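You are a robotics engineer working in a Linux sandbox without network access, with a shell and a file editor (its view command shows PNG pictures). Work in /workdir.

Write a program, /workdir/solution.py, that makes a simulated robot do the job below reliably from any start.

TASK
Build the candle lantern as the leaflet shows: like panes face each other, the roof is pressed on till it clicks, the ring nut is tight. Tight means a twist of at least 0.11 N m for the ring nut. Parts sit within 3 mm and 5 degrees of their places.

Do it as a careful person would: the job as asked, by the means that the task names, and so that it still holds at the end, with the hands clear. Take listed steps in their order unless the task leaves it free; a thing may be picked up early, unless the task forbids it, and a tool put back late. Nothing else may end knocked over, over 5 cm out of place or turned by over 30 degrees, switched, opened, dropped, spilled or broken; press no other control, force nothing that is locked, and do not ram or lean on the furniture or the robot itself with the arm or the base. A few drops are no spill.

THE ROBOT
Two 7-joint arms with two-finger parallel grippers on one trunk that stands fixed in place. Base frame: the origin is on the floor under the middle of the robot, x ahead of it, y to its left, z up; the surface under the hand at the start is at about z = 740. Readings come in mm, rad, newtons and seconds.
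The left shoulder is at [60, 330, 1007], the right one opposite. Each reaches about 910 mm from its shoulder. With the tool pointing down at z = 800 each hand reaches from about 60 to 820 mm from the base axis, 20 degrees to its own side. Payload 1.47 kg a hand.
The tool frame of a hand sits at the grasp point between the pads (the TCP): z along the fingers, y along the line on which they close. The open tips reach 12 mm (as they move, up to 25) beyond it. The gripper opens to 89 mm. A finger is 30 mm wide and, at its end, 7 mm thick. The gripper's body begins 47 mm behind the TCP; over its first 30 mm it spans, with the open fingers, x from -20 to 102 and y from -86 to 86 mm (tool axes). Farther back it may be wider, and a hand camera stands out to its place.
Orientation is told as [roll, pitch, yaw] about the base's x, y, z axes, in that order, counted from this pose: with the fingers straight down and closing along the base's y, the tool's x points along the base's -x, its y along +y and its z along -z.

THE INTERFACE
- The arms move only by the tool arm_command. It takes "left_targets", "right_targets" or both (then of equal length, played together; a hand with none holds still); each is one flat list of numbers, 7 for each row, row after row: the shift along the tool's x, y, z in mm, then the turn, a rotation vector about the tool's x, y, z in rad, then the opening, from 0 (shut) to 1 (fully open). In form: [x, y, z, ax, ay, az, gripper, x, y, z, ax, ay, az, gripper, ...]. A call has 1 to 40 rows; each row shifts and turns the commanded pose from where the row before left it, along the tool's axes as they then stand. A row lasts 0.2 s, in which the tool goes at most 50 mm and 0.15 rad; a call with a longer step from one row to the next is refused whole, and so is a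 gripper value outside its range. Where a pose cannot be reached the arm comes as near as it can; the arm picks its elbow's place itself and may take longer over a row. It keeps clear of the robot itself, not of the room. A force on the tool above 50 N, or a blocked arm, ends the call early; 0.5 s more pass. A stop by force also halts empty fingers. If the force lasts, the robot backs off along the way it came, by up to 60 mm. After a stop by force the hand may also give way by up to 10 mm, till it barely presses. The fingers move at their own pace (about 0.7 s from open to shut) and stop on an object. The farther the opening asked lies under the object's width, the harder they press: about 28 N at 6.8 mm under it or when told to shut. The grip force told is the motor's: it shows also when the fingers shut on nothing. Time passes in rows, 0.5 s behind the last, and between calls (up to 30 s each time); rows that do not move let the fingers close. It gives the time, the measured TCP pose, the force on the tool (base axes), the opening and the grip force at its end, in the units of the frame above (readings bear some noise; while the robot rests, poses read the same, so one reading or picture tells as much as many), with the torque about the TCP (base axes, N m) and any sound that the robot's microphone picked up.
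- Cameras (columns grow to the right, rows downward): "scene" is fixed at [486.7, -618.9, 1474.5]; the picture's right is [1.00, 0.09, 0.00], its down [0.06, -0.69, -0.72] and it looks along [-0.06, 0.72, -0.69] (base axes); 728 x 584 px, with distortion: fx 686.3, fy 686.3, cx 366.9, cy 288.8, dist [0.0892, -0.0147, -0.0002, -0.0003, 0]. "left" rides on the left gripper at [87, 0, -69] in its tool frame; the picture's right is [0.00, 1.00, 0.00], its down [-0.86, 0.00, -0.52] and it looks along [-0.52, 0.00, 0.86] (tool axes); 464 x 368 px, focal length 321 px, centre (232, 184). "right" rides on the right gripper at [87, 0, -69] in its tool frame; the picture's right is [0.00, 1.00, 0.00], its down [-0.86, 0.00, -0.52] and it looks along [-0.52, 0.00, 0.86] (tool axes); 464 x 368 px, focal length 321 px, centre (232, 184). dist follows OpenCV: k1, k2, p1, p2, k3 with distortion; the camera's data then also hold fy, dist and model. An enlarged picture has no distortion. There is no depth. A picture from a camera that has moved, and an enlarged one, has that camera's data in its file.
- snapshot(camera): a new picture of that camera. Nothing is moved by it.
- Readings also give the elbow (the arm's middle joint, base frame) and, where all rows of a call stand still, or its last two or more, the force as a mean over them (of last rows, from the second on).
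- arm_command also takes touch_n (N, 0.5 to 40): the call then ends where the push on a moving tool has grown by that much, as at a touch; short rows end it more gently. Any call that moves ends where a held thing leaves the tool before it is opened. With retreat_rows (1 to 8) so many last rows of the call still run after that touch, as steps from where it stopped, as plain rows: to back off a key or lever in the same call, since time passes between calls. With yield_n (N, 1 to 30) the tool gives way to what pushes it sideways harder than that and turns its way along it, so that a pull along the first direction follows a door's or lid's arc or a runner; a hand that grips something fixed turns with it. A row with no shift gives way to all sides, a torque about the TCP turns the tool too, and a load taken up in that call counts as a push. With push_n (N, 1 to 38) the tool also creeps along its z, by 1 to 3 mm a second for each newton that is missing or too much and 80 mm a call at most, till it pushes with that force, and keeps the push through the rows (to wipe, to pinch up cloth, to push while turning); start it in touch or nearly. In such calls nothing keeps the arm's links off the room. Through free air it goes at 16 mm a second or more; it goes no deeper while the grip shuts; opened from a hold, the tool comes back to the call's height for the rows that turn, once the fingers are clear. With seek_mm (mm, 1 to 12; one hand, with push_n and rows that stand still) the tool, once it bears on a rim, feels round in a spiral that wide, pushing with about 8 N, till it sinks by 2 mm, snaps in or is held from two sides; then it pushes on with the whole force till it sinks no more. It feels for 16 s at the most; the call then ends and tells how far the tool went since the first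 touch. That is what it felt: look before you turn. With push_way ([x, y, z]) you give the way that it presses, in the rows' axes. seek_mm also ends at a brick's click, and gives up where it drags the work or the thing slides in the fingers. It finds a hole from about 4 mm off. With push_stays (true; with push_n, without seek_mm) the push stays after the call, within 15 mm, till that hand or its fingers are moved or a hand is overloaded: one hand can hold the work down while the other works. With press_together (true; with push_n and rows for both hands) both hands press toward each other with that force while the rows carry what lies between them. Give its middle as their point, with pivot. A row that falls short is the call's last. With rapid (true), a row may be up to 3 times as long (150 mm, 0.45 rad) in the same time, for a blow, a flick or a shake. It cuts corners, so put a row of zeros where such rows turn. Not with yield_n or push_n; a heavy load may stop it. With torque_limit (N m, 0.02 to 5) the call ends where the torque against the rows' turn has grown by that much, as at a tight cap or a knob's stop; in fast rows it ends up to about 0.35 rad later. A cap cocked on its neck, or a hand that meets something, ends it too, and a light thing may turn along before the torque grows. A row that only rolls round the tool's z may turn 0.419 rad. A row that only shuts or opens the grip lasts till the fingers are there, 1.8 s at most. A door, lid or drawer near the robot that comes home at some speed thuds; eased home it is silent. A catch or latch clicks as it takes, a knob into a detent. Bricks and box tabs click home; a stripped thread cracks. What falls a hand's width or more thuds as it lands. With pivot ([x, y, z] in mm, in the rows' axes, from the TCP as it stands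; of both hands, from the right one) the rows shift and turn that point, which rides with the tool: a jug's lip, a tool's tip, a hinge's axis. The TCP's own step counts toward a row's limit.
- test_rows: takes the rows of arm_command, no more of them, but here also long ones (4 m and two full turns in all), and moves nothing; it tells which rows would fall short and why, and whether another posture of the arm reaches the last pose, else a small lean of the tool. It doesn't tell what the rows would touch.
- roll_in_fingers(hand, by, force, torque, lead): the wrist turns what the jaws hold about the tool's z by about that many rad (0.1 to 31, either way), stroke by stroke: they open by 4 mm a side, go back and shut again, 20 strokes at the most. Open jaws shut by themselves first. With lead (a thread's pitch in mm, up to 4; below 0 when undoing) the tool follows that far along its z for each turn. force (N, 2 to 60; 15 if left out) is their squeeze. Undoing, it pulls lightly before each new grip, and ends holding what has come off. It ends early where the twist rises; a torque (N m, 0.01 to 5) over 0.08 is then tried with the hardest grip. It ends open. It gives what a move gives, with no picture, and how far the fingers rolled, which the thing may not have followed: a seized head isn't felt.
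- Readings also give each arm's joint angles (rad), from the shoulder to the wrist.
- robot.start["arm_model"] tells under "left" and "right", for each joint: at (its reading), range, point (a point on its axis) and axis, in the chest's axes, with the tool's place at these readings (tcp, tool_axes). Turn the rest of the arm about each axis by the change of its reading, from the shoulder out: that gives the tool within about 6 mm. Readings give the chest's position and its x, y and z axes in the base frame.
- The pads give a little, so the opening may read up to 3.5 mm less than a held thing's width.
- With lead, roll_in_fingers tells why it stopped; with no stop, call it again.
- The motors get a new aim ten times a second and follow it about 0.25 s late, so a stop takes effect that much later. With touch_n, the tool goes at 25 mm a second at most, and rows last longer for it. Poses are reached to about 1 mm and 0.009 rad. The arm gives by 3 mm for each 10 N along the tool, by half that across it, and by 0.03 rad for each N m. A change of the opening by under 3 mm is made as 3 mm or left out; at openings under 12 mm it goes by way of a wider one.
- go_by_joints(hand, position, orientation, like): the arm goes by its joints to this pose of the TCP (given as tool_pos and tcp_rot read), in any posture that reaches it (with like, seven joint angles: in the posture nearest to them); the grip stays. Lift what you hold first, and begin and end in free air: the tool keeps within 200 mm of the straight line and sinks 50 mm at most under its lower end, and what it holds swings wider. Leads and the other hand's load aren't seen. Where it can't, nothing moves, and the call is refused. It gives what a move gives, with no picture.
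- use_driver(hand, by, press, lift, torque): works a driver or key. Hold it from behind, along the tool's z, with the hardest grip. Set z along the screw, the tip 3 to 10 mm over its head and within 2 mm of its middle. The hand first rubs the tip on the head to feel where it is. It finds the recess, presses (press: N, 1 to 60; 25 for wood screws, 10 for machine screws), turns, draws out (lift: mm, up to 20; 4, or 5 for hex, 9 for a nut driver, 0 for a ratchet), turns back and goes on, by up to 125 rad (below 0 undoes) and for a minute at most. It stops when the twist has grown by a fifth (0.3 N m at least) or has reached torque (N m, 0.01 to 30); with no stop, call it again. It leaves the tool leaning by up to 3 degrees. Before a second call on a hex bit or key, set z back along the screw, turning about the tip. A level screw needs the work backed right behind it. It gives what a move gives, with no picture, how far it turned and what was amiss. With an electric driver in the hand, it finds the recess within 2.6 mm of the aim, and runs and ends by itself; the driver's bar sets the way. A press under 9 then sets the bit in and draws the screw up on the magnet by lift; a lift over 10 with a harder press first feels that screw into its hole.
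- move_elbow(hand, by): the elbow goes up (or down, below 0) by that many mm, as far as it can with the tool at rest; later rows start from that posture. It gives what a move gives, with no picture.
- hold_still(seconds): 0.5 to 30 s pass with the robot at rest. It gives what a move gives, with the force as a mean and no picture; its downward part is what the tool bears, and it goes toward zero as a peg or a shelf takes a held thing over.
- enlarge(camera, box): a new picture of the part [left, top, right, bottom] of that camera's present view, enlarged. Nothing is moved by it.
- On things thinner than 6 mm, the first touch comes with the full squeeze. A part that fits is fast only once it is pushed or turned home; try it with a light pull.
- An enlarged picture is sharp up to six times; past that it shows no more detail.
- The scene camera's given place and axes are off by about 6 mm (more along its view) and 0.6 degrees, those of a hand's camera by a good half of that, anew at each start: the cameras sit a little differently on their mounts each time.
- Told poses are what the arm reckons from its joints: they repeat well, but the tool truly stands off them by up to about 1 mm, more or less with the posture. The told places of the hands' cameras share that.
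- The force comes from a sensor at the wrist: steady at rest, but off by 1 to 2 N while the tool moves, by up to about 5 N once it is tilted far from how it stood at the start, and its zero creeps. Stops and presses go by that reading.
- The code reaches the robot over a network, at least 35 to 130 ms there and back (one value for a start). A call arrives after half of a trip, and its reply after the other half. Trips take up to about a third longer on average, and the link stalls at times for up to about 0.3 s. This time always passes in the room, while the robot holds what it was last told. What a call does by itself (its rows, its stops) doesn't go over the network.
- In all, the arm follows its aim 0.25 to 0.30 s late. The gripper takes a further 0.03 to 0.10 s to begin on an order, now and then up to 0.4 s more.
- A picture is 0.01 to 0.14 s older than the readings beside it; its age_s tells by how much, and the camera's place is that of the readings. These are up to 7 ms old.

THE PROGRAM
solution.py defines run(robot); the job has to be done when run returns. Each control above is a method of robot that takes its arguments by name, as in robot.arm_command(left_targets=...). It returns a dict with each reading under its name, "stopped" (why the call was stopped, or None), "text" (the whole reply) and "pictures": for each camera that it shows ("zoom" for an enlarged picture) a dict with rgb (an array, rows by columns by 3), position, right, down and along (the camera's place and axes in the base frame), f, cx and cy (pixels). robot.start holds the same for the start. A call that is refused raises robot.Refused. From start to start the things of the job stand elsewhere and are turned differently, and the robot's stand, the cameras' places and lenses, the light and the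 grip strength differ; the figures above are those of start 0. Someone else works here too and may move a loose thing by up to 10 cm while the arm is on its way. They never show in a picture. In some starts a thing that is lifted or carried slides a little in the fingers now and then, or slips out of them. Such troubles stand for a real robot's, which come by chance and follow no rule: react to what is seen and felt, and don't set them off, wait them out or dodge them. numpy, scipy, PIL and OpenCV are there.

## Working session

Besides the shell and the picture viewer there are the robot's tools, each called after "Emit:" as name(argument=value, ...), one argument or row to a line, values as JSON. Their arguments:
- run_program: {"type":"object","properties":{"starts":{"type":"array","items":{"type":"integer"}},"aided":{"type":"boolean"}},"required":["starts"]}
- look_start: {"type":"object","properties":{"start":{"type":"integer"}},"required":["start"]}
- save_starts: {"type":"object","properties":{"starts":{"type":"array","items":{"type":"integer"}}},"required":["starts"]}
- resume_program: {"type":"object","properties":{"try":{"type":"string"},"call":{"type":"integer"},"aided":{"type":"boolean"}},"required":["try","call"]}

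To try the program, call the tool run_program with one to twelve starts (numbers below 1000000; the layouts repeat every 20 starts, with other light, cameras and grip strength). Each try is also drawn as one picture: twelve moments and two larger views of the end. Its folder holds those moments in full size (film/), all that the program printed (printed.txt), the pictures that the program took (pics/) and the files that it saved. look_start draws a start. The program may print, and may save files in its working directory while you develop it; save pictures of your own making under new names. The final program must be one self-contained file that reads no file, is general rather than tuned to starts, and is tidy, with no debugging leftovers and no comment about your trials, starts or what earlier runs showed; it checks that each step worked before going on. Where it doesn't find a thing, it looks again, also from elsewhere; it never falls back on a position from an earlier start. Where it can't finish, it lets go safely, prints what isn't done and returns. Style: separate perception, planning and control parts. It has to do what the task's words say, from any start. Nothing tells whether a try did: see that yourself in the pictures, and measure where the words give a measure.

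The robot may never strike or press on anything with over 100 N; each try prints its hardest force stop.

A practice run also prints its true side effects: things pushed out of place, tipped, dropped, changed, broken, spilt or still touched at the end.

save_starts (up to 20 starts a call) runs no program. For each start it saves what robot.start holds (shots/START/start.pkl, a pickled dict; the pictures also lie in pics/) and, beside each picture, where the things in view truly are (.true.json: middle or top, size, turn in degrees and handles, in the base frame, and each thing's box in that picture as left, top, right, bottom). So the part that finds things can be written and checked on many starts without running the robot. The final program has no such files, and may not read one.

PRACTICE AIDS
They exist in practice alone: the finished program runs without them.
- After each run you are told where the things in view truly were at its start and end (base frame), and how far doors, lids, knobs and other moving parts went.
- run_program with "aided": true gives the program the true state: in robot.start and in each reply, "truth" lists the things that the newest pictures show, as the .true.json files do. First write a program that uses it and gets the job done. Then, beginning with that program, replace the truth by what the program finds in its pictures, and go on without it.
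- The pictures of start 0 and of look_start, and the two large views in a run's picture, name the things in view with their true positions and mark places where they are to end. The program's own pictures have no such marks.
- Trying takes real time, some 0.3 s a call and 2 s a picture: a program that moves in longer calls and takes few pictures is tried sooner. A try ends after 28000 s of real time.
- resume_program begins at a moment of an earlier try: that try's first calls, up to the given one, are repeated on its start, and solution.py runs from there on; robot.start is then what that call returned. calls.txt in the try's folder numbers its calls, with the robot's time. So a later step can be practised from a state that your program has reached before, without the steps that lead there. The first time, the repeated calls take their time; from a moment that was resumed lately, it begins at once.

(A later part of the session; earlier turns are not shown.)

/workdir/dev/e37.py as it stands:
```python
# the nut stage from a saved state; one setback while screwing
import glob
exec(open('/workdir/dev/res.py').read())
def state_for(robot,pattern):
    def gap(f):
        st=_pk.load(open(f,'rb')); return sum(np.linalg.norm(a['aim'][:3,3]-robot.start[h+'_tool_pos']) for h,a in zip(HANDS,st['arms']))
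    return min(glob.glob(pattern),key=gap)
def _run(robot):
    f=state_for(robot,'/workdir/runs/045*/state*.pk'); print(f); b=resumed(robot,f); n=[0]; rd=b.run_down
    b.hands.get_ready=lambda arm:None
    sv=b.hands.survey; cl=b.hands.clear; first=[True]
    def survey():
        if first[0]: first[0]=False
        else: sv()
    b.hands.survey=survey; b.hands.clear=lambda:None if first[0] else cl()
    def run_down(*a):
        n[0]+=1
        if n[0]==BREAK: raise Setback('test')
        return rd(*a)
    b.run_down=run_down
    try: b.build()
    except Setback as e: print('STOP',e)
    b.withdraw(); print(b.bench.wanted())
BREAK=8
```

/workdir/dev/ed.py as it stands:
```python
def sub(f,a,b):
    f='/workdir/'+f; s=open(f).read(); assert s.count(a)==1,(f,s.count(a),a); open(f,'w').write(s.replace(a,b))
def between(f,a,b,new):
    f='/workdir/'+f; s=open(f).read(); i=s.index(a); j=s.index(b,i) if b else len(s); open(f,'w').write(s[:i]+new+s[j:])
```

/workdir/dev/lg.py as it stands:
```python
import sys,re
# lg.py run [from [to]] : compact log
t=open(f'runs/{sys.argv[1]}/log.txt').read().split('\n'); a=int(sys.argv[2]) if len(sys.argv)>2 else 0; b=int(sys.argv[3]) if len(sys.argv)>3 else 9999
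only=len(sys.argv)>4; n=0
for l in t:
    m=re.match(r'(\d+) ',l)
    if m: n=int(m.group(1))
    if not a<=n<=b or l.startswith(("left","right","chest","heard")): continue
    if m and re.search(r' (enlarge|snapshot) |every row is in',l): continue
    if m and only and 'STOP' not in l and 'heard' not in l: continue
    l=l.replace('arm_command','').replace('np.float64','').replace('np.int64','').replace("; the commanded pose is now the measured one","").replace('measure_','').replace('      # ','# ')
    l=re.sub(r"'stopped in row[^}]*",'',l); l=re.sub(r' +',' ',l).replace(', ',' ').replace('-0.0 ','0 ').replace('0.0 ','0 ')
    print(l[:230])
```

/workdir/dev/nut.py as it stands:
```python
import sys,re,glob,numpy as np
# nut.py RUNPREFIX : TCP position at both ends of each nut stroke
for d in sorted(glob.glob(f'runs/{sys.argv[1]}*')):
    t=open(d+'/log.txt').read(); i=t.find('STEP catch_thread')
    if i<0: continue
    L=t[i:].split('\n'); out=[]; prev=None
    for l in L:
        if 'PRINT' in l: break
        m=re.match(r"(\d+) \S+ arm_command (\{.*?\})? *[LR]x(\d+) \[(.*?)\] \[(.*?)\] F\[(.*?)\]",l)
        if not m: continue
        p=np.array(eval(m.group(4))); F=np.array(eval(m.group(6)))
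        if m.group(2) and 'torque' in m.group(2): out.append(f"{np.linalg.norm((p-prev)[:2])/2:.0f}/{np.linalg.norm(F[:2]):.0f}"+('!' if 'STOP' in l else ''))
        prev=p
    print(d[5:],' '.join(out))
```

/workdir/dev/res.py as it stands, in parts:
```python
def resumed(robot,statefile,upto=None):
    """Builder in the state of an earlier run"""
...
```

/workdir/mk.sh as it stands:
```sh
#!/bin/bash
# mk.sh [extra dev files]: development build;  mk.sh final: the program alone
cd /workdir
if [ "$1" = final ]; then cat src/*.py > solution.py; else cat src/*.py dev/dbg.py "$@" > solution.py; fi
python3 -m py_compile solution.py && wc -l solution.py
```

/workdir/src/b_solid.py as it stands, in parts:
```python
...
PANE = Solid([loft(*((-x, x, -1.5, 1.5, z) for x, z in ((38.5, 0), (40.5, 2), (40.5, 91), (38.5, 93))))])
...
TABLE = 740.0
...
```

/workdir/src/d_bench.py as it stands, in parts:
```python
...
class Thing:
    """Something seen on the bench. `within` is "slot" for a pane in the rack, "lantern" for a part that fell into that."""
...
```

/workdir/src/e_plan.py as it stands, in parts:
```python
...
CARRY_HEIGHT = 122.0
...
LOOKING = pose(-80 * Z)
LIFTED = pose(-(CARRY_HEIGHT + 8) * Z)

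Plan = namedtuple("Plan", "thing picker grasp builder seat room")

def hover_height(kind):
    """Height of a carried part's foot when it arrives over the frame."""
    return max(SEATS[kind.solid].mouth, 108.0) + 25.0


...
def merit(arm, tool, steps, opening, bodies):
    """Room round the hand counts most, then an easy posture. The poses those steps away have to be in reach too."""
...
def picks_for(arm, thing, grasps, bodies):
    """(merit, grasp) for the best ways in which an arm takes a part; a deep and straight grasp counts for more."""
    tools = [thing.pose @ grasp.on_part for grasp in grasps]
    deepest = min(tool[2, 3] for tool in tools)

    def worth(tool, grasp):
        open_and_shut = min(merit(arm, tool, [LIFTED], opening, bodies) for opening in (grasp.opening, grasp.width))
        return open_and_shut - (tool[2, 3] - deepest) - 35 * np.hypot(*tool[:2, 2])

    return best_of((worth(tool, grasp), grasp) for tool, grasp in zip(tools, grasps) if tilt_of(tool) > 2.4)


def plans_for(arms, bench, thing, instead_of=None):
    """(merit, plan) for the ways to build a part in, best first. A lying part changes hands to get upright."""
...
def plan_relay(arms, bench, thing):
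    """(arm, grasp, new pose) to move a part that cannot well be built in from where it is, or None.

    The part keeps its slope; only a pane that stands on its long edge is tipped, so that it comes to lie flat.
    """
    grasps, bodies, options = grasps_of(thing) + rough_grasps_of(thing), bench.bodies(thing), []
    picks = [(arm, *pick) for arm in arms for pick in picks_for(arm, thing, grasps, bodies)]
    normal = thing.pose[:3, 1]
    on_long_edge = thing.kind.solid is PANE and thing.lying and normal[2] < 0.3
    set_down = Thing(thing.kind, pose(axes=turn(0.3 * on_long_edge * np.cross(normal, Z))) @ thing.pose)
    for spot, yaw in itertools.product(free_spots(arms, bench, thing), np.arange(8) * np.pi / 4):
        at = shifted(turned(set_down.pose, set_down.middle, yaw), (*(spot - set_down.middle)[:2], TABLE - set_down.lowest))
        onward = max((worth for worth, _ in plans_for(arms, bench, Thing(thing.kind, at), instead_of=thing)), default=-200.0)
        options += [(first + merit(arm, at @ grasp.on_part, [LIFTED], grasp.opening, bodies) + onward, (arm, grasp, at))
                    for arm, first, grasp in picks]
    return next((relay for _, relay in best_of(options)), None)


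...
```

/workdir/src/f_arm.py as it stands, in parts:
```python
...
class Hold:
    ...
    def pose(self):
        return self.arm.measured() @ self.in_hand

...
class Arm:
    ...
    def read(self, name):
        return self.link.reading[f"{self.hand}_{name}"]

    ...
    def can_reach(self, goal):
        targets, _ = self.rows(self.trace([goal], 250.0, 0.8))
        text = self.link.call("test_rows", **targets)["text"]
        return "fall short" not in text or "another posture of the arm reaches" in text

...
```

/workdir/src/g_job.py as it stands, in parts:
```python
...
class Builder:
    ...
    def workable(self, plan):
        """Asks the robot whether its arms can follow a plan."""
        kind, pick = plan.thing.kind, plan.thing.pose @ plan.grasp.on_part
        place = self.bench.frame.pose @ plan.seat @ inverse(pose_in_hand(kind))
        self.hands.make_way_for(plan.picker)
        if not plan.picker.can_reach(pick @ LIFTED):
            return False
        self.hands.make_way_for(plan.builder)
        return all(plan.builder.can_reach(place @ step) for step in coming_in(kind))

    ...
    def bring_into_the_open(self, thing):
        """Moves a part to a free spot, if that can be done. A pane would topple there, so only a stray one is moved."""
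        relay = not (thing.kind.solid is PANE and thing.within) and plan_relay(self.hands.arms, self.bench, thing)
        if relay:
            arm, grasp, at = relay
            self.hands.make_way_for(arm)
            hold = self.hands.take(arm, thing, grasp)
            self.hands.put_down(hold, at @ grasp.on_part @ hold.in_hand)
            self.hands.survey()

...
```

```bash
cd /workdir && grep -n "LIFTED" src/*.py && cat > /tmp/ed5.py <<'EOF'
exec(open('/workdir/dev/ed.py').read())
sub('src/e_plan.py','''LIFTED = pose(-(CARRY_HEIGHT + 8) * Z)
''','')
sub('src/e_plan.py','''def hover_height(kind):''','''def lifting(thing):
    """The step from a grasp back to where the part is at carrying height, and no nearer than where the hand looks at it."""
    return pose(min(thing.lowest - TABLE - CARRY_HEIGHT - 8, LOOKING[2, 3]) * Z)


def hover_height(kind):''')
sub('src/e_plan.py','''    deepest = min(tool[2, 3] for tool in tools)
''','''    deepest, steps = min(tool[2, 3] for tool in tools), [lifting(thing)]
''')
sub('src/e_plan.py','''merit(arm, tool, [LIFTED], opening, bodies) for opening''','''merit(arm, tool, steps, opening, bodies) for opening''')
sub('src/e_plan.py','''        onward = max((worth for worth, _ in plans_for(arms, bench, Thing(thing.kind, at), instead_of=thing)), default=-200.0)
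        options += [(first + merit(arm, at @ grasp.on_part, [LIFTED], grasp.opening, bodies) + onward, (arm, grasp, at))''','''        moved = Thing(thing.kind, at)
        onward = max((worth for worth, _ in plans_for(arms, bench, moved, instead_of=thing)), default=-200.0)
        options += [(first + merit(arm, at @ grasp.on_part, [lifting(moved)], grasp.opening, bodies) + onward, (arm, grasp, at))''')
sub('src/g_job.py','''can_reach(pick @ LIFTED)''','''can_reach(pick @ lifting(plan.thing))''')
sub('src/g_job.py','''        """Moves a part to a free spot, if that can be done. A pane would topple there, so only a stray one is moved."""
        relay = not (thing.kind.solid is PANE and thing.within) and plan_relay(self.hands.arms, self.bench, thing)
''','''        """Moves a part to a free spot, if that can be done. What is in the rack or on the lantern stays there."""
        relay = not thing.within and plan_relay(self.hands.arms, self.bench, thing)
''')
sub('dev/e37.py',"""    b.hands.get_ready=lambda arm:None
""","""    b.hands.get_ready=lambda arm:None
    if FORCED: b=resumed(robot,FORCED); b.hands.get_ready=lambda arm:None; rd=b.run_down
""")
sub('dev/e37.py',"first=[True]","first=[not FORCED]")
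sub('dev/e37.py',"BREAK=8","BREAK=0; FORCED='/workdir/runs/045_start1002/state0232.pk'")
EOF
python3 /tmp/ed5.py && ./mk.sh dev/e37.py && grep -n "^10[3-5] " runs/047_start1002/log.txt | cut -c1-120; tail -3 runs/047_start1002/calls.txt | cut -c1-100; sed -n 1,3p runs/047_start1002/calls.txt | cut -c1-100
```

```text
src/e_plan.py:17:LIFTED = pose(-(CARRY_HEIGHT + 8) * Z)
src/e_plan.py:174:        open_and_shut = min(merit(arm, tool, [LIFTED], opening, bodies) for opening in (grasp.opening, grasp.width))
src/e_plan.py:226:        options += [(first + merit(arm, at @ grasp.on_part, [LIFTED], grasp.opening, bodies) + onward, (arm, grasp, at))
src/g_job.py:176:        if not plan.picker.can_reach(pick @ LIFTED):
2093 solution.py
116:103 579.1 arm_command  Lx24 [617.1, 29.8, 957.2] [-0.007, 0.0, -2.543] F[0.9, 0.2, 0.0] T[-0.04, 0.13, 0.01] w46.1/0
117:104 580.6 arm_command  Lx2 [617.3, 29.6, 957.3] [-0.006, -0.002, -2.543] F[1.4, -0.8, -0.2] T[-0.08, 0.06, 0.01] w6.
119:105 581.6 arm_command  Lx2 [617.3, 29.6, 957.3] [-0.006, -0.002, -2.543] F[1.3, -1.0, 0.0] T[-0.08, 0.07, 0.01] w6.0
582 997.4 s arm_command
583 999.0 s arm_command
584 1001.6 s go_by_joints
1 1.8 s go_by_joints
2 1.9 s enlarge
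3 2.0 s enlarge
```

Emit:
resume_program(
  try="047_start1002",
  call=336,
  aided=true,
)

```text
start 1002: the program ran to its end; ended at 813 s after 118 calls; force stops 0; side effects: none; picture: runs/048_start1002/film.png
truly, at the start (base frame, mm): lantern frame middle [617.0, 29.0, 794.0], turned -112.0 degrees; votive cup middle [522.0, 407.0, 754.0], turned 24.0 degrees; votive candle middle [332.0, 17.0, 767.0], turned -139.0 degrees; orange glass pane middle [524.0, 338.0, 792.0], turned 0.0 degrees; green glass pane middle [524.0, 234.0, 792.0], turned 0.0 degrees; orange glass pane middle [524.0, 286.0, 792.0], turned 0.0 degrees; green glass pane middle [524.0, 182.0, 792.0], turned 0.0 degrees; copper cowl middle [495.0, 66.0, 746.0], turned 170.0 degrees; lantern roof middle [483.0, -179.0, 778.0], turned -61.0 degrees; ring nut middle [417.0, 91.0, 748.0], turned 53.0 degrees
truly, at the end (base frame, mm): lantern frame middle [619.0, 30.0, 794.0], turned -116.0 degrees; orange glass pane middle [578.0, 50.0, 798.0], turned -116.0 degrees; green glass pane middle [638.0, 71.0, 798.0], turned 155.0 degrees; copper cowl middle [619.0, 31.0, 902.0], turned -111.0 degrees; lantern roof middle [619.0, 30.0, 878.0], turned -26.0 degrees; ring nut middle [619.0, 30.0, 930.0], turned -111.0 degrees
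[0] /workdir/runs/045_start1002/state0232.pk
[112] The ring nut is tightened to 0.24 N m.
[118] []
```

```bash
cd /workdir && cp -r src old/src_i && ./mk.sh && df -h /workdir | tail -1 && du -sh runs
```

```text
2068 solution.py
/dev/vda        252G  3.7G   78G   5% /
2.3G	runs
```

Emit:
run_program(
  starts=[1012,1009,1021,1024,1026,1027,1030,1033,1035,1037,1042,1048],
  aided=true,
)

```text
start 1012: the program ran to its end; ended at 919 s after 533 calls; force stops 0; side effects: none; picture: runs/049_start1012/film.png
truly, at the start (base frame, mm): lantern frame middle [626.0, 151.0, 794.0], turned -94.0 degrees; votive cup middle [694.0, 304.0, 754.0], turned 153.0 degrees; votive candle middle [403.0, 310.0, 767.0], turned -60.0 degrees; orange glass pane middle [574.0, 388.0, 792.0], turned 0.0 degrees; green glass pane middle [574.0, 284.0, 792.0], turned 0.0 degrees; orange glass pane middle [574.0, 336.0, 792.0], turned 0.0 degrees; green glass pane middle [574.0, 232.0, 792.0], turned 0.0 degrees; copper cowl middle [403.0, -65.0, 746.0], turned 15.0 degrees; lantern roof middle [693.0, -106.0, 778.0], turned 24.0 degrees; ring nut middle [491.0, -83.0, 748.0], turned -99.0 degrees
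truly, at the end (base frame, mm): lantern frame middle [627.0, 149.0, 794.0], turned -97.0 degrees; votive candle middle [627.0, 149.0, 776.0], turned -37.0 degrees; orange glass pane middle [581.0, 155.0, 798.0], turned -97.0 degrees; green glass pane middle [621.0, 104.0, 798.0], turned 173.0 degrees; orange glass pane middle [673.0, 143.0, 798.0], turned -97.0 degrees; green glass pane middle [633.0, 194.0, 798.0], turned -7.0 degrees; copper cowl middle [627.0, 150.0, 902.0], turned 84.0 degrees; lantern roof middle [627.0, 149.0, 878.0], turned 83.0 degrees; ring nut middle [627.0, 149.0, 930.0], turned -87.0 degrees
[137] Looking again, as the part slipped out of the fingers.
[175] Looking again, as the green pane is not seen where it was.
[527] The ring nut is tightened to 0.27 N m.
[533] The lantern is built.

start 1009: the program ran to its end; ended at 617 s after 356 calls; force stops 0; side effects: none; picture: runs/049_start1009/film.png
truly, at the start (base frame, mm): lantern frame middle [471.0, 151.0, 794.0], turned 1.0 degrees; votive cup middle [477.0, 431.0, 754.0], turned 22.0 degrees; votive candle middle [428.0, 302.0, 767.0], turned 120.0 degrees; orange glass pane middle [524.0, 388.0, 792.0], turned 0.0 degrees; green glass pane middle [524.0, 284.0, 792.0], turned 0.0 degrees; orange glass pane middle [524.0, 336.0, 792.0], turned 0.0 degrees; green glass pane middle [524.0, 232.0, 792.0], turned 0.0 degrees; copper cowl middle [354.0, -12.0, 746.0], turned 155.0 degrees; lantern roof middle [516.0, -39.0, 778.0], turned -9.0 degrees; ring nut middle [493.0, -219.0, 748.0], turned -179.0 degrees; leaflet middle [813.0, 32.0, 873.0], turned -106.0 degrees
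truly, at the end (base frame, mm): lantern frame middle [473.0, 154.0, 794.0], turned -5.0 degrees; votive cup middle [474.0, 154.0, 760.0], turned -178.0 degrees; votive candle middle [474.0, 154.0, 776.0], turned -170.0 degrees; orange glass pane middle [428.0, 157.0, 798.0], turned -95.0 degrees; green glass pane middle [469.0, 108.0, 798.0], turned 175.0 degrees; green glass pane middle [478.0, 199.0, 798.0], turned -5.0 degrees; copper cowl middle [473.0, 154.0, 902.0], turned -136.0 degrees; lantern roof middle [473.0, 154.0, 878.0], turned -5.0 degrees; ring nut middle [473.0, 154.0, 930.0], turned -95.0 degrees
[350] The ring nut is tightened to 0.24 N m.
[356] The lantern is built.

start 1021: the program ran to its end; ended at 643 s after 365 calls; force stops 0; side effects: none; picture: runs/049_start1021/film.png
truly, at the start (base frame, mm): lantern frame middle [435.0, -139.0, 794.0], turned 112.0 degrees; votive cup middle [336.0, 177.0, 754.0], turned -31.0 degrees; votive candle middle [321.0, 78.0, 767.0], turned -43.0 degrees; orange glass pane middle [424.0, 188.0, 792.0], turned 0.0 degrees; green glass pane middle [424.0, 84.0, 792.0], turned 0.0 degrees; orange glass pane middle [424.0, 136.0, 792.0], turned 0.0 degrees; green glass pane middle [424.0, 32.0, 792.0], turned 0.0 degrees; copper cowl middle [292.0, -8.0, 746.0], turned 16.0 degrees; lantern roof middle [280.0, -227.0, 778.0], turned 4.0 degrees; ring nut middle [445.0, -314.0, 748.0], turned -160.0 degrees; leaflet middle [673.0, -64.0, 873.0], turned -96.0 degrees
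truly, at the end (base frame, mm): lantern frame middle [437.0, -141.0, 794.0], turned 111.0 degrees; votive cup middle [437.0, -141.0, 760.0], turned -11.0 degrees; copper cowl middle [437.0, -141.0, 902.0], turned -39.0 degrees; lantern roof middle [437.0, -141.0, 878.0], turned 21.0 degrees; ring nut middle [437.0, -141.0, 930.0], turned -118.0 degrees
[359] The ring nut is tightened to 0.23 N m.
[365] The lantern is built.

start 1024: the program ran to its end; ended at 716 s after 429 calls; force stops 0; side effects: none; picture: runs/049_start1024/film.png
truly, at the start (base frame, mm): lantern frame middle [455.0, 30.0, 794.0], turned 66.0 degrees; votive cup middle [531.0, -114.0, 754.0], turned -38.0 degrees; votive candle middle [295.0, 150.0, 767.0], turned 75.0 degrees; orange glass pane middle [474.0, 288.0, 792.0], turned 0.0 degrees; green glass pane middle [474.0, 184.0, 792.0], turned 0.0 degrees; orange glass pane middle [474.0, 236.0, 792.0], turned 0.0 degrees; green glass pane middle [474.0, 132.0, 792.0], turned 0.0 degrees; copper cowl middle [433.0, -282.0, 746.0], turned -3.0 degrees; lantern roof middle [349.0, -155.0, 778.0], turned 70.0 degrees; ring nut middle [331.0, 20.0, 748.0], turned -32.0 degrees
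truly, at the end (base frame, mm): lantern frame middle [454.0, 31.0, 794.0], turned 64.0 degrees; green glass pane middle [434.0, -9.0, 798.0], turned -26.0 degrees; orange glass pane middle [414.0, 52.0, 798.0], turned 63.0 degrees; copper cowl middle [454.0, 32.0, 902.0], turned 30.0 degrees; lantern roof middle [454.0, 31.0, 878.0], turned 64.0 degrees; ring nut middle [454.0, 31.0, 930.0], turned 159.0 degrees
[36] Looking again, as the fingers closed to 30.9 mm, not on the cup.
[423] The ring nut is tightened to 0.22 N m.
[429] The lantern is built.

start 1026: the program ran to its end; ended at 624 s after 366 calls; force stops 0; side effects: none; picture: runs/049_start1026/film.png
truly, at the start (base frame, mm): lantern frame middle [443.0, -34.0, 794.0], turned 170.0 degrees; votive cup middle [339.0, 108.0, 754.0], turned -108.0 degrees; votive candle middle [391.0, 295.0, 767.0], turned -77.0 degrees; orange glass pane middle [424.0, 238.0, 792.0], turned 0.0 degrees; green glass pane middle [424.0, 134.0, 792.0], turned 0.0 degrees; orange glass pane middle [424.0, 186.0, 792.0], turned 0.0 degrees; green glass pane middle [424.0, 82.0, 792.0], turned 0.0 degrees; copper cowl middle [368.0, -379.0, 746.0], turned -91.0 degrees; lantern roof middle [462.0, -247.0, 778.0], turned 12.0 degrees; leaflet middle [730.0, 1.0, 873.0], turned -102.0 degrees
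truly, at the end (base frame, mm): lantern frame middle [444.0, -32.0, 794.0], turned 168.0 degrees; votive cup middle [444.0, -32.0, 760.0], turned -120.0 degrees; votive candle middle [444.0, -32.0, 776.0], turned 179.0 degrees; orange glass pane middle [399.0, -24.0, 798.0], turned 78.0 degrees; green glass pane middle [435.0, -77.0, 798.0], turned -12.0 degrees; green glass pane middle [454.0, 13.0, 798.0], turned -12.0 degrees; copper cowl middle [444.0, -32.0, 902.0], turned -28.0 degrees; lantern roof middle [444.0, -32.0, 878.0], turned 78.0 degrees; ring nut middle [444.0, -32.0, 930.0], turned 143.0 degrees
[360] The ring nut is tightened to 0.23 N m.
[366] The lantern is built.

start 1027: the program ran to its end; ended at 612 s after 356 calls; force stops 0; side effects: none; picture: runs/049_start1027/film.png
truly, at the start (base frame, mm): lantern frame middle [531.0, 140.0, 794.0], turned 72.0 degrees; votive cup middle [395.0, 56.0, 754.0], turned -175.0 degrees; votive candle middle [306.0, 332.0, 767.0], turned -41.0 degrees; orange glass pane middle [474.0, 388.0, 792.0], turned 0.0 degrees; green glass pane middle [474.0, 284.0, 792.0], turned 0.0 degrees; orange glass pane middle [474.0, 336.0, 792.0], turned 0.0 degrees; green glass pane middle [474.0, 232.0, 792.0], turned 0.0 degrees; copper cowl middle [396.0, 157.0, 746.0], turned 71.0 degrees; lantern roof middle [512.0, -51.0, 778.0], turned 2.0 degrees; ring nut middle [302.0, -39.0, 748.0], turned 95.0 degrees; leaflet middle [757.0, 65.0, 873.0], turned -96.0 degrees
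truly, at the end (base frame, mm): lantern frame middle [532.0, 139.0, 794.0], turned 70.0 degrees; votive cup middle [532.0, 140.0, 760.0], turned -136.0 degrees; votive candle middle [533.0, 140.0, 776.0], turned -46.0 degrees; orange glass pane middle [489.0, 155.0, 798.0], turned -110.0 degrees; green glass pane middle [548.0, 183.0, 798.0], turned 160.0 degrees; copper cowl middle [532.0, 139.0, 902.0], turned 125.0 degrees; lantern roof middle [532.0, 139.0, 878.0], turned 70.0 degrees; ring nut middle [532.0, 139.0, 930.0], turned -91.0 degrees
[350] The ring nut is tightened to 0.22 N m.
[356] The lantern is built.

start 1030: the program ran to its end; ended at 705 s after 400 calls; force stops 0; side effects: none; picture: runs/049_start1030/film.png
truly, at the start (base frame, mm): lantern frame middle [335.0, -62.0, 794.0], turned -166.0 degrees; votive cup middle [321.0, -280.0, 754.0], turned -64.0 degrees; votive candle middle [440.0, -49.0, 767.0], turned -164.0 degrees; orange glass pane middle [424.0, 238.0, 792.0], turned 0.0 degrees; green glass pane middle [424.0, 134.0, 792.0], turned 0.0 degrees; orange glass pane middle [424.0, 186.0, 792.0], turned 0.0 degrees; green glass pane middle [424.0, 82.0, 792.0], turned 0.0 degrees; copper cowl middle [350.0, -181.0, 746.0], turned -81.0 degrees; lantern roof middle [570.0, -222.0, 778.0], turned -87.0 degrees; ring nut middle [470.0, -283.0, 748.0], turned 120.0 degrees; leaflet middle [757.0, -23.0, 873.0], turned -91.0 degrees
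truly, at the end (base frame, mm): lantern frame middle [335.0, -65.0, 794.0], turned -169.0 degrees; votive cup middle [336.0, -64.0, 760.0], turned 7.0 degrees; votive candle middle [336.0, -65.0, 776.0], turned 12.0 degrees; orange glass pane middle [327.0, -20.0, 798.0], turned 11.0 degrees; green glass pane middle [381.0, -56.0, 798.0], turned -79.0 degrees; orange glass pane middle [344.0, -110.0, 798.0], turned 11.0 degrees; green glass pane middle [291.0, -74.0, 798.0], turned -79.0 degrees; copper cowl middle [336.0, -65.0, 902.0], turned 95.0 degrees; lantern roof middle [335.0, -65.0, 878.0], turned 11.0 degrees; ring nut middle [335.0, -65.0, 930.0], turned -136.0 degrees
[121] Looking again, as the part slipped out of the fingers.
[148] Looking again, as the part slipped out of the fingers.
[394] The ring nut is tightened to 0.22 N m.
[400] The lantern is built.

start 1033: the program ran to its end; ended at 636 s after 353 calls; force stops 0; side effects: none; picture: runs/049_start1033/film.png
truly, at the start (base frame, mm): lantern frame middle [545.0, -22.0, 794.0], turned -85.0 degrees; votive cup middle [361.0, 21.0, 754.0], turned 113.0 degrees; votive candle middle [340.0, 261.0, 767.0], turned -110.0 degrees; orange glass pane middle [524.0, 238.0, 792.0], turned 0.0 degrees; green glass pane middle [524.0, 134.0, 792.0], turned 0.0 degrees; orange glass pane middle [524.0, 186.0, 792.0], turned 0.0 degrees; green glass pane middle [524.0, 82.0, 792.0], turned 0.0 degrees; copper cowl middle [421.0, -163.0, 746.0], turned 112.0 degrees; lantern roof middle [583.0, -248.0, 778.0], turned 100.0 degrees; ring nut middle [443.0, -289.0, 748.0], turned 12.0 degrees
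truly, at the end (base frame, mm): lantern frame middle [547.0, -23.0, 794.0], turned -85.0 degrees; votive cup middle [547.0, -23.0, 760.0], turned 88.0 degrees; votive candle middle [547.0, -23.0, 776.0], turned -165.0 degrees; orange glass pane middle [501.0, -27.0, 798.0], turned 95.0 degrees; green glass pane middle [544.0, 23.0, 798.0], turned 5.0 degrees; copper cowl middle [547.0, -22.0, 902.0], turned 72.0 degrees; lantern roof middle [547.0, -23.0, 878.0], turned -175.0 degrees; ring nut middle [547.0, -23.0, 930.0], turned -103.0 degrees
[347] The ring nut is tightened to 0.25 N m.
[353] The lantern is built.

start 1035: the program ran to its end; ended at 602 s after 352 calls; force stops 0; side effects: none; picture: runs/049_start1035/film.png
truly, at the start (base frame, mm): lantern frame middle [509.0, 82.0, 794.0], turned -11.0 degrees; votive cup middle [351.0, 26.0, 754.0], turned -141.0 degrees; votive candle middle [396.0, 328.0, 767.0], turned -109.0 degrees; orange glass pane middle [474.0, 338.0, 792.0], turned 0.0 degrees; green glass pane middle [474.0, 234.0, 792.0], turned 0.0 degrees; orange glass pane middle [474.0, 286.0, 792.0], turned 0.0 degrees; green glass pane middle [474.0, 182.0, 792.0], turned 0.0 degrees; copper cowl middle [399.0, -125.0, 746.0], turned 66.0 degrees; lantern roof middle [544.0, -68.0, 778.0], turned 89.0 degrees; ring nut middle [311.0, -255.0, 748.0], turned -59.0 degrees; leaflet middle [808.0, 40.0, 873.0], turned -94.0 degrees
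truly, at the end (base frame, mm): lantern frame middle [509.0, 84.0, 794.0], turned -13.0 degrees; votive cup middle [509.0, 85.0, 760.0], turned -79.0 degrees; votive candle middle [510.0, 84.0, 776.0], turned 147.0 degrees; orange glass pane middle [464.0, 95.0, 798.0], turned -103.0 degrees; green glass pane middle [499.0, 40.0, 798.0], turned -13.0 degrees; green glass pane middle [519.0, 129.0, 798.0], turned -13.0 degrees; copper cowl middle [509.0, 85.0, 902.0], turned 128.0 degrees; lantern roof middle [509.0, 84.0, 878.0], turned 77.0 degrees; ring nut middle [509.0, 84.0, 930.0], turned 158.0 degrees
[346] The ring nut is tightened to 0.25 N m.
[352] The lantern is built.

start 1037: the program ran to its end; ended at 732 s after 428 calls; force stops 0; side effects: none; picture: runs/049_start1037/film.png
truly, at the start (base frame, mm): lantern frame middle [502.0, 75.0, 794.0], turned 125.0 degrees; votive cup middle [368.0, 302.0, 754.0], turned -169.0 degrees; votive candle middle [620.0, 238.0, 767.0], turned 1.0 degrees; orange glass pane middle [474.0, 338.0, 792.0], turned 0.0 degrees; green glass pane middle [474.0, 234.0, 792.0], turned 0.0 degrees; orange glass pane middle [474.0, 286.0, 792.0], turned 0.0 degrees; green glass pane middle [474.0, 182.0, 792.0], turned 0.0 degrees; copper cowl middle [313.0, -76.0, 746.0], turned 38.0 degrees; lantern roof middle [560.0, -156.0, 778.0], turned 119.0 degrees; ring nut middle [384.0, 88.0, 748.0], turned -28.0 degrees; leaflet middle [770.0, 64.0, 873.0], turned -91.0 degrees
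truly, at the end (base frame, mm): lantern frame middle [504.0, 73.0, 794.0], turned 124.0 degrees; orange glass pane middle [530.0, 35.0, 798.0], turned -146.0 degrees; green glass pane middle [466.0, 47.0, 798.0], turned 124.0 degrees; orange glass pane middle [479.0, 111.0, 798.0], turned -146.0 degrees; copper cowl middle [504.0, 73.0, 902.0], turned 17.0 degrees; lantern roof middle [504.0, 73.0, 878.0], turned 124.0 degrees; ring nut middle [504.0, 73.0, 930.0], turned 83.0 degrees
[248] Looking again, as the part slipped out of the fingers.
[422] The ring nut is tightened to 0.22 N m.
[428] The lantern is built.

start 1042: the program ran to its end; ended at 739 s after 432 calls; force stops 0; side effects: none; picture: runs/049_start1042/film.png
truly, at the start (base frame, mm): lantern frame middle [617.0, 29.0, 794.0], turned -112.0 degrees; votive cup middle [522.0, 407.0, 754.0], turned 24.0 degrees; votive candle middle [332.0, 17.0, 767.0], turned -139.0 degrees; orange glass pane middle [524.0, 338.0, 792.0], turned 0.0 degrees; green glass pane middle [524.0, 234.0, 792.0], turned 0.0 degrees; orange glass pane middle [524.0, 286.0, 792.0], turned 0.0 degrees; green glass pane middle [524.0, 182.0, 792.0], turned 0.0 degrees; copper cowl middle [495.0, 66.0, 746.0], turned 170.0 degrees; lantern roof middle [483.0, -179.0, 778.0], turned -61.0 degrees; ring nut middle [417.0, 91.0, 748.0], turned 53.0 degrees
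truly, at the end (base frame, mm): lantern frame middle [619.0, 29.0, 794.0], turned -116.0 degrees; votive cup middle [620.0, 30.0, 760.0], turned 28.0 degrees; votive candle middle [620.0, 29.0, 776.0], turned -90.0 degrees; green glass pane middle [600.0, -12.0, 798.0], turned -26.0 degrees; copper cowl middle [619.0, 29.0, 902.0], turned -112.0 degrees; lantern roof middle [619.0, 29.0, 878.0], turned -26.0 degrees; ring nut middle [619.0, 29.0, 930.0], turned -110.0 degrees
[37] Looking again, as the fingers closed to 31.5 mm, not on the cup.
[426] The ring nut is tightened to 0.23 N m.
[432] The lantern is built.

start 1048: the program ran to its end; ended at 627 s after 369 calls; force stops 0; side effects: none; picture: runs/049_start1048/film.png
truly, at the start (base frame, mm): lantern frame middle [542.0, 101.0, 794.0], turned -91.0 degrees; votive cup middle [407.0, 363.0, 754.0], turned 128.0 degrees; votive candle middle [415.0, 237.0, 767.0], turned -164.0 degrees; orange glass pane middle [524.0, 388.0, 792.0], turned 0.0 degrees; green glass pane middle [524.0, 284.0, 792.0], turned 0.0 degrees; orange glass pane middle [524.0, 336.0, 792.0], turned 0.0 degrees; green glass pane middle [524.0, 232.0, 792.0], turned 0.0 degrees; copper cowl middle [376.0, 105.0, 746.0], turned -73.0 degrees; lantern roof middle [607.0, -67.0, 778.0], turned 60.0 degrees; ring nut middle [413.0, -41.0, 748.0], turned -61.0 degrees; leaflet middle [807.0, 30.0, 873.0], turned -91.0 degrees
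truly, at the end (base frame, mm): lantern frame middle [545.0, 102.0, 794.0], turned -95.0 degrees; votive cup middle [546.0, 102.0, 760.0], turned 93.0 degrees; votive candle middle [547.0, 101.0, 776.0], turned 161.0 degrees; orange glass pane middle [500.0, 105.0, 798.0], turned -95.0 degrees; green glass pane middle [550.0, 148.0, 798.0], turned -5.0 degrees; copper cowl middle [545.0, 101.0, 902.0], turned -19.0 degrees; lantern roof middle [545.0, 102.0, 878.0], turned 85.0 degrees; ring nut middle [545.0, 102.0, 930.0], turned -95.0 degrees
[363] The ring nut is tightened to 0.22 N m.
[369] The lantern is built.
```

```bash
cd /workdir && diff -rq src old/src_i; python3 dev/nut.py 049; grep -c "STEP seek" runs/049*/log.txt | tr '\n' ' '; echo; grep -h "STEP lower" runs/049*/log.txt | awk '{k=$4; if($5=="pane")k="pane"; n[k]++} END{for(k in n) print k,n[k]}'; python3 dev/lg.py 049_start1012 130 215 x | cut -c1-220
```

```text
049_start1009 0/4 0/4 0/4 1/2 0/3 0/2 1/5 1/2 0/4 0/5 0/2 1/4 0/0!
049_start1012 0/2 0/2 0/2 1/1 0/3 0/1 0/4 0/3 0/2 0/6 0/4 0/4 0/1!
049_start1021 0/0 1/2 0/1 0/3 0/3 0/3 0/3 0/3 0/1 0/5 0/3 0/4 0/0!
049_start1024 0/3 0/4 0/4 1/3 0/3 0/3 0/5 0/4 0/3 0/6 0/6 0/4 0/1!
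049_start1026 1/2 0/4 0/3 0/2 0/1 0/2 0/4 0/0 0/5 1/7 0/5 1/6 0/1!
049_start1027 0/4 0/3 0/3 0/3 0/3 0/3 0/3 0/3 0/2 0/5 0/6 0/6 0/2!
049_start1030 0/4 0/2 0/2 0/2 0/2 1/2 0/3 0/3 0/3 0/6 0/6 0/6 0/1!
049_start1033 1/2 0/2 1/2 0/3 0/3 0/3 0/2 1/5 0/4 0/3 0/6 0/3 0/0!
049_start1035 0/2 0/2 1/1 0/2 0/2 1/1 0/2 0/2 0/2 1/6 0/4 1/5 0/0!
049_start1037 1/4 0/3 0/3 0/5 0/3 1/6 1/1 0/4 0/3 0/4 0/4 0/5 0/0!
049_start1042 1/0! 0/1 0/2 1/2 0/2 0/2 0/1 0/1 1/2 1/3 0/2 0/6 0/1!
049_start1048 1/3 0/3 1/2 0/2 0/2 0/3 0/4 1/2 0/3 0/4 0/4 1/3 0/0!
runs/049_start1009/log.txt:0 runs/049_start1012/log.txt:0 runs/049_start1021/log.txt:0 runs/049_start1024/log.txt:0 runs/049_start1026/log.txt:0 runs/049_start1027/log.txt:0 runs/049_start1030/log.txt:0 runs/049_start1033/log.txt:0 runs/049_start1035/log.txt:0 runs/049_start1037/log.txt:0 runs/049_start1042/log.txt:0 runs/049_start1048/log.txt:0 
nut 12
candle 12
cup 13
roof 12
cowl 12
pane 48
# fit thing green q0.97 n91 d[ 0.09 -0.24 -0.09] r[0. 0. 0.06] at[574.12 283.38 745.91] yaw0.1
# fit thing green q0.95 n92 d[-0.41 0.18 -0.12] r[-0. 0. 0.06] at[574.03 283.38 745.88] yaw0.1
137 191.5 Lx6 [573.5 283.1 923.2] [-0.002 0 -3.142] F[0.6 -0.2 -0.6] T[0.04 0.1 -0.02] w0.0/20.5 q[0.1 0 0 0.1] STOP stopped in row 5 (left hand): the held thing left the tool
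# PRINT Looking again as the part slipped out of the fingers.
# fit lantern_in_place dark q0.87 n235 d[ 0.13 0.06 -0.39] r[ 0. 0. -0.54] at[626.03 148.35 740.1 ] yaw-4.4
# fit fit_stray_pane green q0.59 n69 d[ 1.13 2.16 -8.32] r[0.82 1.74 2.7 ] at[560.34 225.29 862.95] yaw-179.8
# fit fit_stray_pane green q0.51 n72 d[ 1.82 2.04 -7.02] r[-2.19 5.05 5.23] at[614.3 231.28 822.85] yaw-162.7
# fit fit_stray_pane green q0.55 n69 d[ -0.49 2.08 -10.23] r[0.36 0.74 3.4 ] at[573.3 231.9 769.3] yaw-179.5
# fit fit_stray_pane green q0.59 n70 d[ 4.67 4.38 -15.39] r[-2.09 -1.12 4.58] at[616.69 232.54 818.86] yaw10.4
# fit fit_stray_pane green q0.57 n68 d[ 0.19 2.03 -6.74] r[1.01 0.27 2.57] at[559.05 225.13 863.23] yaw0.2
# fit fit_stray_pane green q0.51 n72 d[ 1.96 2.38 -7.29] r[-2.37 6.19 5.1 ] at[522.85 226.46 813.48] yaw-163.4
# fit fit_stray_pane green q0.54 n68 d[ 1.05 2.49 -8.36] r[0.69 2. 3.26] at[560.56 225.23 862.87] yaw-179.8
# fit fit_stray_pane green q0.64 n69 d[ 4.79 4.54 -15.36] r[-2.05 -0.67 4.66] at[616.9 232.51 819.3 ] yaw-169.6
# fit lantern_in_place dark q0.86 n442 d[-0.47 0.01 0.32] r[ 0. 0. -0.86] at[625.43 148.31 740.81] yaw-4.8
# fit fit_stray_pane green q0.72 n129 d[ 1.2 0.15 -6.68] r[-1.1 -1.12 0.61] at[569.43 229.46 856.26] yaw-179.6
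# fit fit_stray_pane green q0.70 n133 d[ 6.11 0.14 -10.72] r[-0.66 -0.09 0.55] at[622.93 230.37 807.05] yaw-140.4
# fit fit_stray_pane green q0.71 n129 d[ 0.42 -0.03 -6.27] r[-0.8 -1.39 0.31] at[573.42 230.85 763.22] yaw0.4
# fit fit_stray_pane green q0.74 n133 d[ 5.84 -0.05 -10.43] r[-0.36 -0.18 0.13] at[530.43 230. 804.57] yaw47.8
# fit fit_stray_pane green q0.72 n131 d[ 0.88 0.29 -6.35] r[-0.86 -1.16 0.64] at[573.56 230.93 763.63] yaw0.4
# fit fit_stray_pane green q0.71 n133 d[ 5.87 0.17 -10.72] r[-0.34 -0.5 0.45] at[529.96 229.96 804.13] yaw35.2
# fit fit_stray_pane green q0.71 n133 d[ 1.51 -0.16 -5.76] r[-0.52 0.04 0.29] at[530.94 230.03 804.53] yaw-120.1
# fit fit_stray_pane green q0.71 n132 d[-3.42 -0.08 -2.2 ] r[-0.94 -2.03 0.38] at[574.76 230.84 762.22] yaw-179.8
# SURVEY [626. 148. 794.] True True [('roof' 694 -107 768) ('cowl' 402 -66 746) ('nut_' 490 -84 748) ('green pane' 574 283 792) ('green pane?' 572 230 810)]
# ===== green pane cpu 18
# PLAN green pane left>left wound 0.2/0.2 room 4/34
# fit thing green q0.49 n203 d[-0.71 -0.63 0.42] r[-0. 0. -0.8] at[575.62 230.6 763.79] yaw-0.4
# fit thing green q0.46 n203 d[ 1.93 -0.26 0.34] r[-0. 0. -0.89] at[575.58 230.58 763.7 ] yaw-0.5
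# PRINT Looking again as the green pane is not seen where it was.
# fit lantern_in_place dark q0.84 n237 d[ 0.26 0.09 -0.54] r[ 0. 0. -0.58] at[626.16 148.39 739.95] yaw-4.5
# fit fit_stray_pane green q0.53 n75 d[ 1.91 0.7 -5.38] r[3.1 5.42 0.9 ] at[572.5 232.83 774.6 ] yaw-0.7
# fit fit_stray_pane green q0.59 n73 d[ 3.03 0.74 -6.03] r[-1.38 7.65 4.14] at[520.58 225.5 814.59] yaw16.7
# fit fit_stray_pane green q0.50 n72 d[ 2.65 1.17 -7.23] r[1.64 2.26 1.07] at[557.16 224.74 863.7 ] yaw-179.8
# fit fit_stray_pane green q0.42 n72 d[ 2.21 0.88 -5.7 ] r[-1.18 6.01 3.69] at[611.98 231.02 826.12] yaw-162.1
# fit fit_stray_pane green q0.44 n75 d[ 1.57 1.02 -7.82] r[1.88 1.59 1.34] at[556.61 224.19 864.32] yaw180.0
# fit fit_stray_pane green q0.57 n74 d[ 3. 0.9 -7.28] r[-1.9 6.55 4. ] at[613.11 230.92 824.34] yaw-163.2
# fit fit_stray_pane green q0.49 n71 d[ 2.41 1.27 -6.46] r[1.8 1.72 0.66] at[576.14 232.57 774.21] yaw180.0
# fit fit_stray_pane green q0.51 n74 d[ 2.46 0.61 -5.93] r[-1.76 7.27 3.35] at[612. 230.69 825.74] yaw14.6
# fit lantern_in_place dark q0.87 n450 d[ 0.06 0.35 -0.24] r[ 0. 0. -0.74] at[625.96 148.64 740.25] yaw-4.6
# fit fit_stray_pane green q0.78 n134 d[ 2.08 0.32 -6.27] r[-1.9 1.21 -0.61] at[572.94 231.33 854.68] yaw-179.9
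# fit fit_stray_pane green q0.68 n134 d[ 6.22 0.43 -8.39] r[-0.28 -0.29 0.21] at[624.17 231.65 807.92] yaw-154.6
# fit fit_stray_pane green q0.78 n135 d[ 1.57 0.48 -5.12] r[-1.75 1.95 -0.8 ] at[574.08 230.44 762.03] yaw0.0
# fit fit_stray_pane green q0.69 n134 d[ 6.63 0.65 -7.38] r[-0.24 -0.11 -0.02] at[532.1 230.4 803.98] yaw19.8
# fit fit_stray_pane green q0.79 n135 d[ 2.78 0.43 -6.01] r[-2.14 1.9 -0.11] at[572.69 231.3 854.99] yaw0.1
# fit fit_stray_pane green q0.69 n134 d[ 7.68 0.54 -8.08] r[-0.45 0.21 0.52] at[531.66 230.46 804.53] yaw-153.1
# fit fit_stray_pane green q0.73 n135 d[ 2.91 -0.36 -7.4 ] r[-1.62 0.68 -1.39] at[626. 230.62 802.59] yaw-40.9
# fit fit_stray_pane green q0.76 n135 d[-2.83 -0.29 -1.48] r[-1.74 0.24 -1.13] at[572.99 231.31 854.58] yaw0.1
# SURVEY [626. 148. 794.] True True [('roof' 692 -108 768) ('cowl' 402 -67 746) ('nut_' 490 -84 748) ('green pane' 574 283 792) ('green pane?' 573 231 808)]
# ===== green pane cpu 32
# PLAN green pane left>left wound 0.2/0.2 room 3/34
# fit thing green q0.55 n208 d[0.04 0.39 0.44] r[ 0. -0. 0.23] at[574.89 231.06 762.43] yaw-179.7
# fit thing green q0.64 n206 d[-0.91 -0.66 -0.03] r[ 0. -0. -0.35] at[574.65 231.1 761.97] yaw179.7
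```

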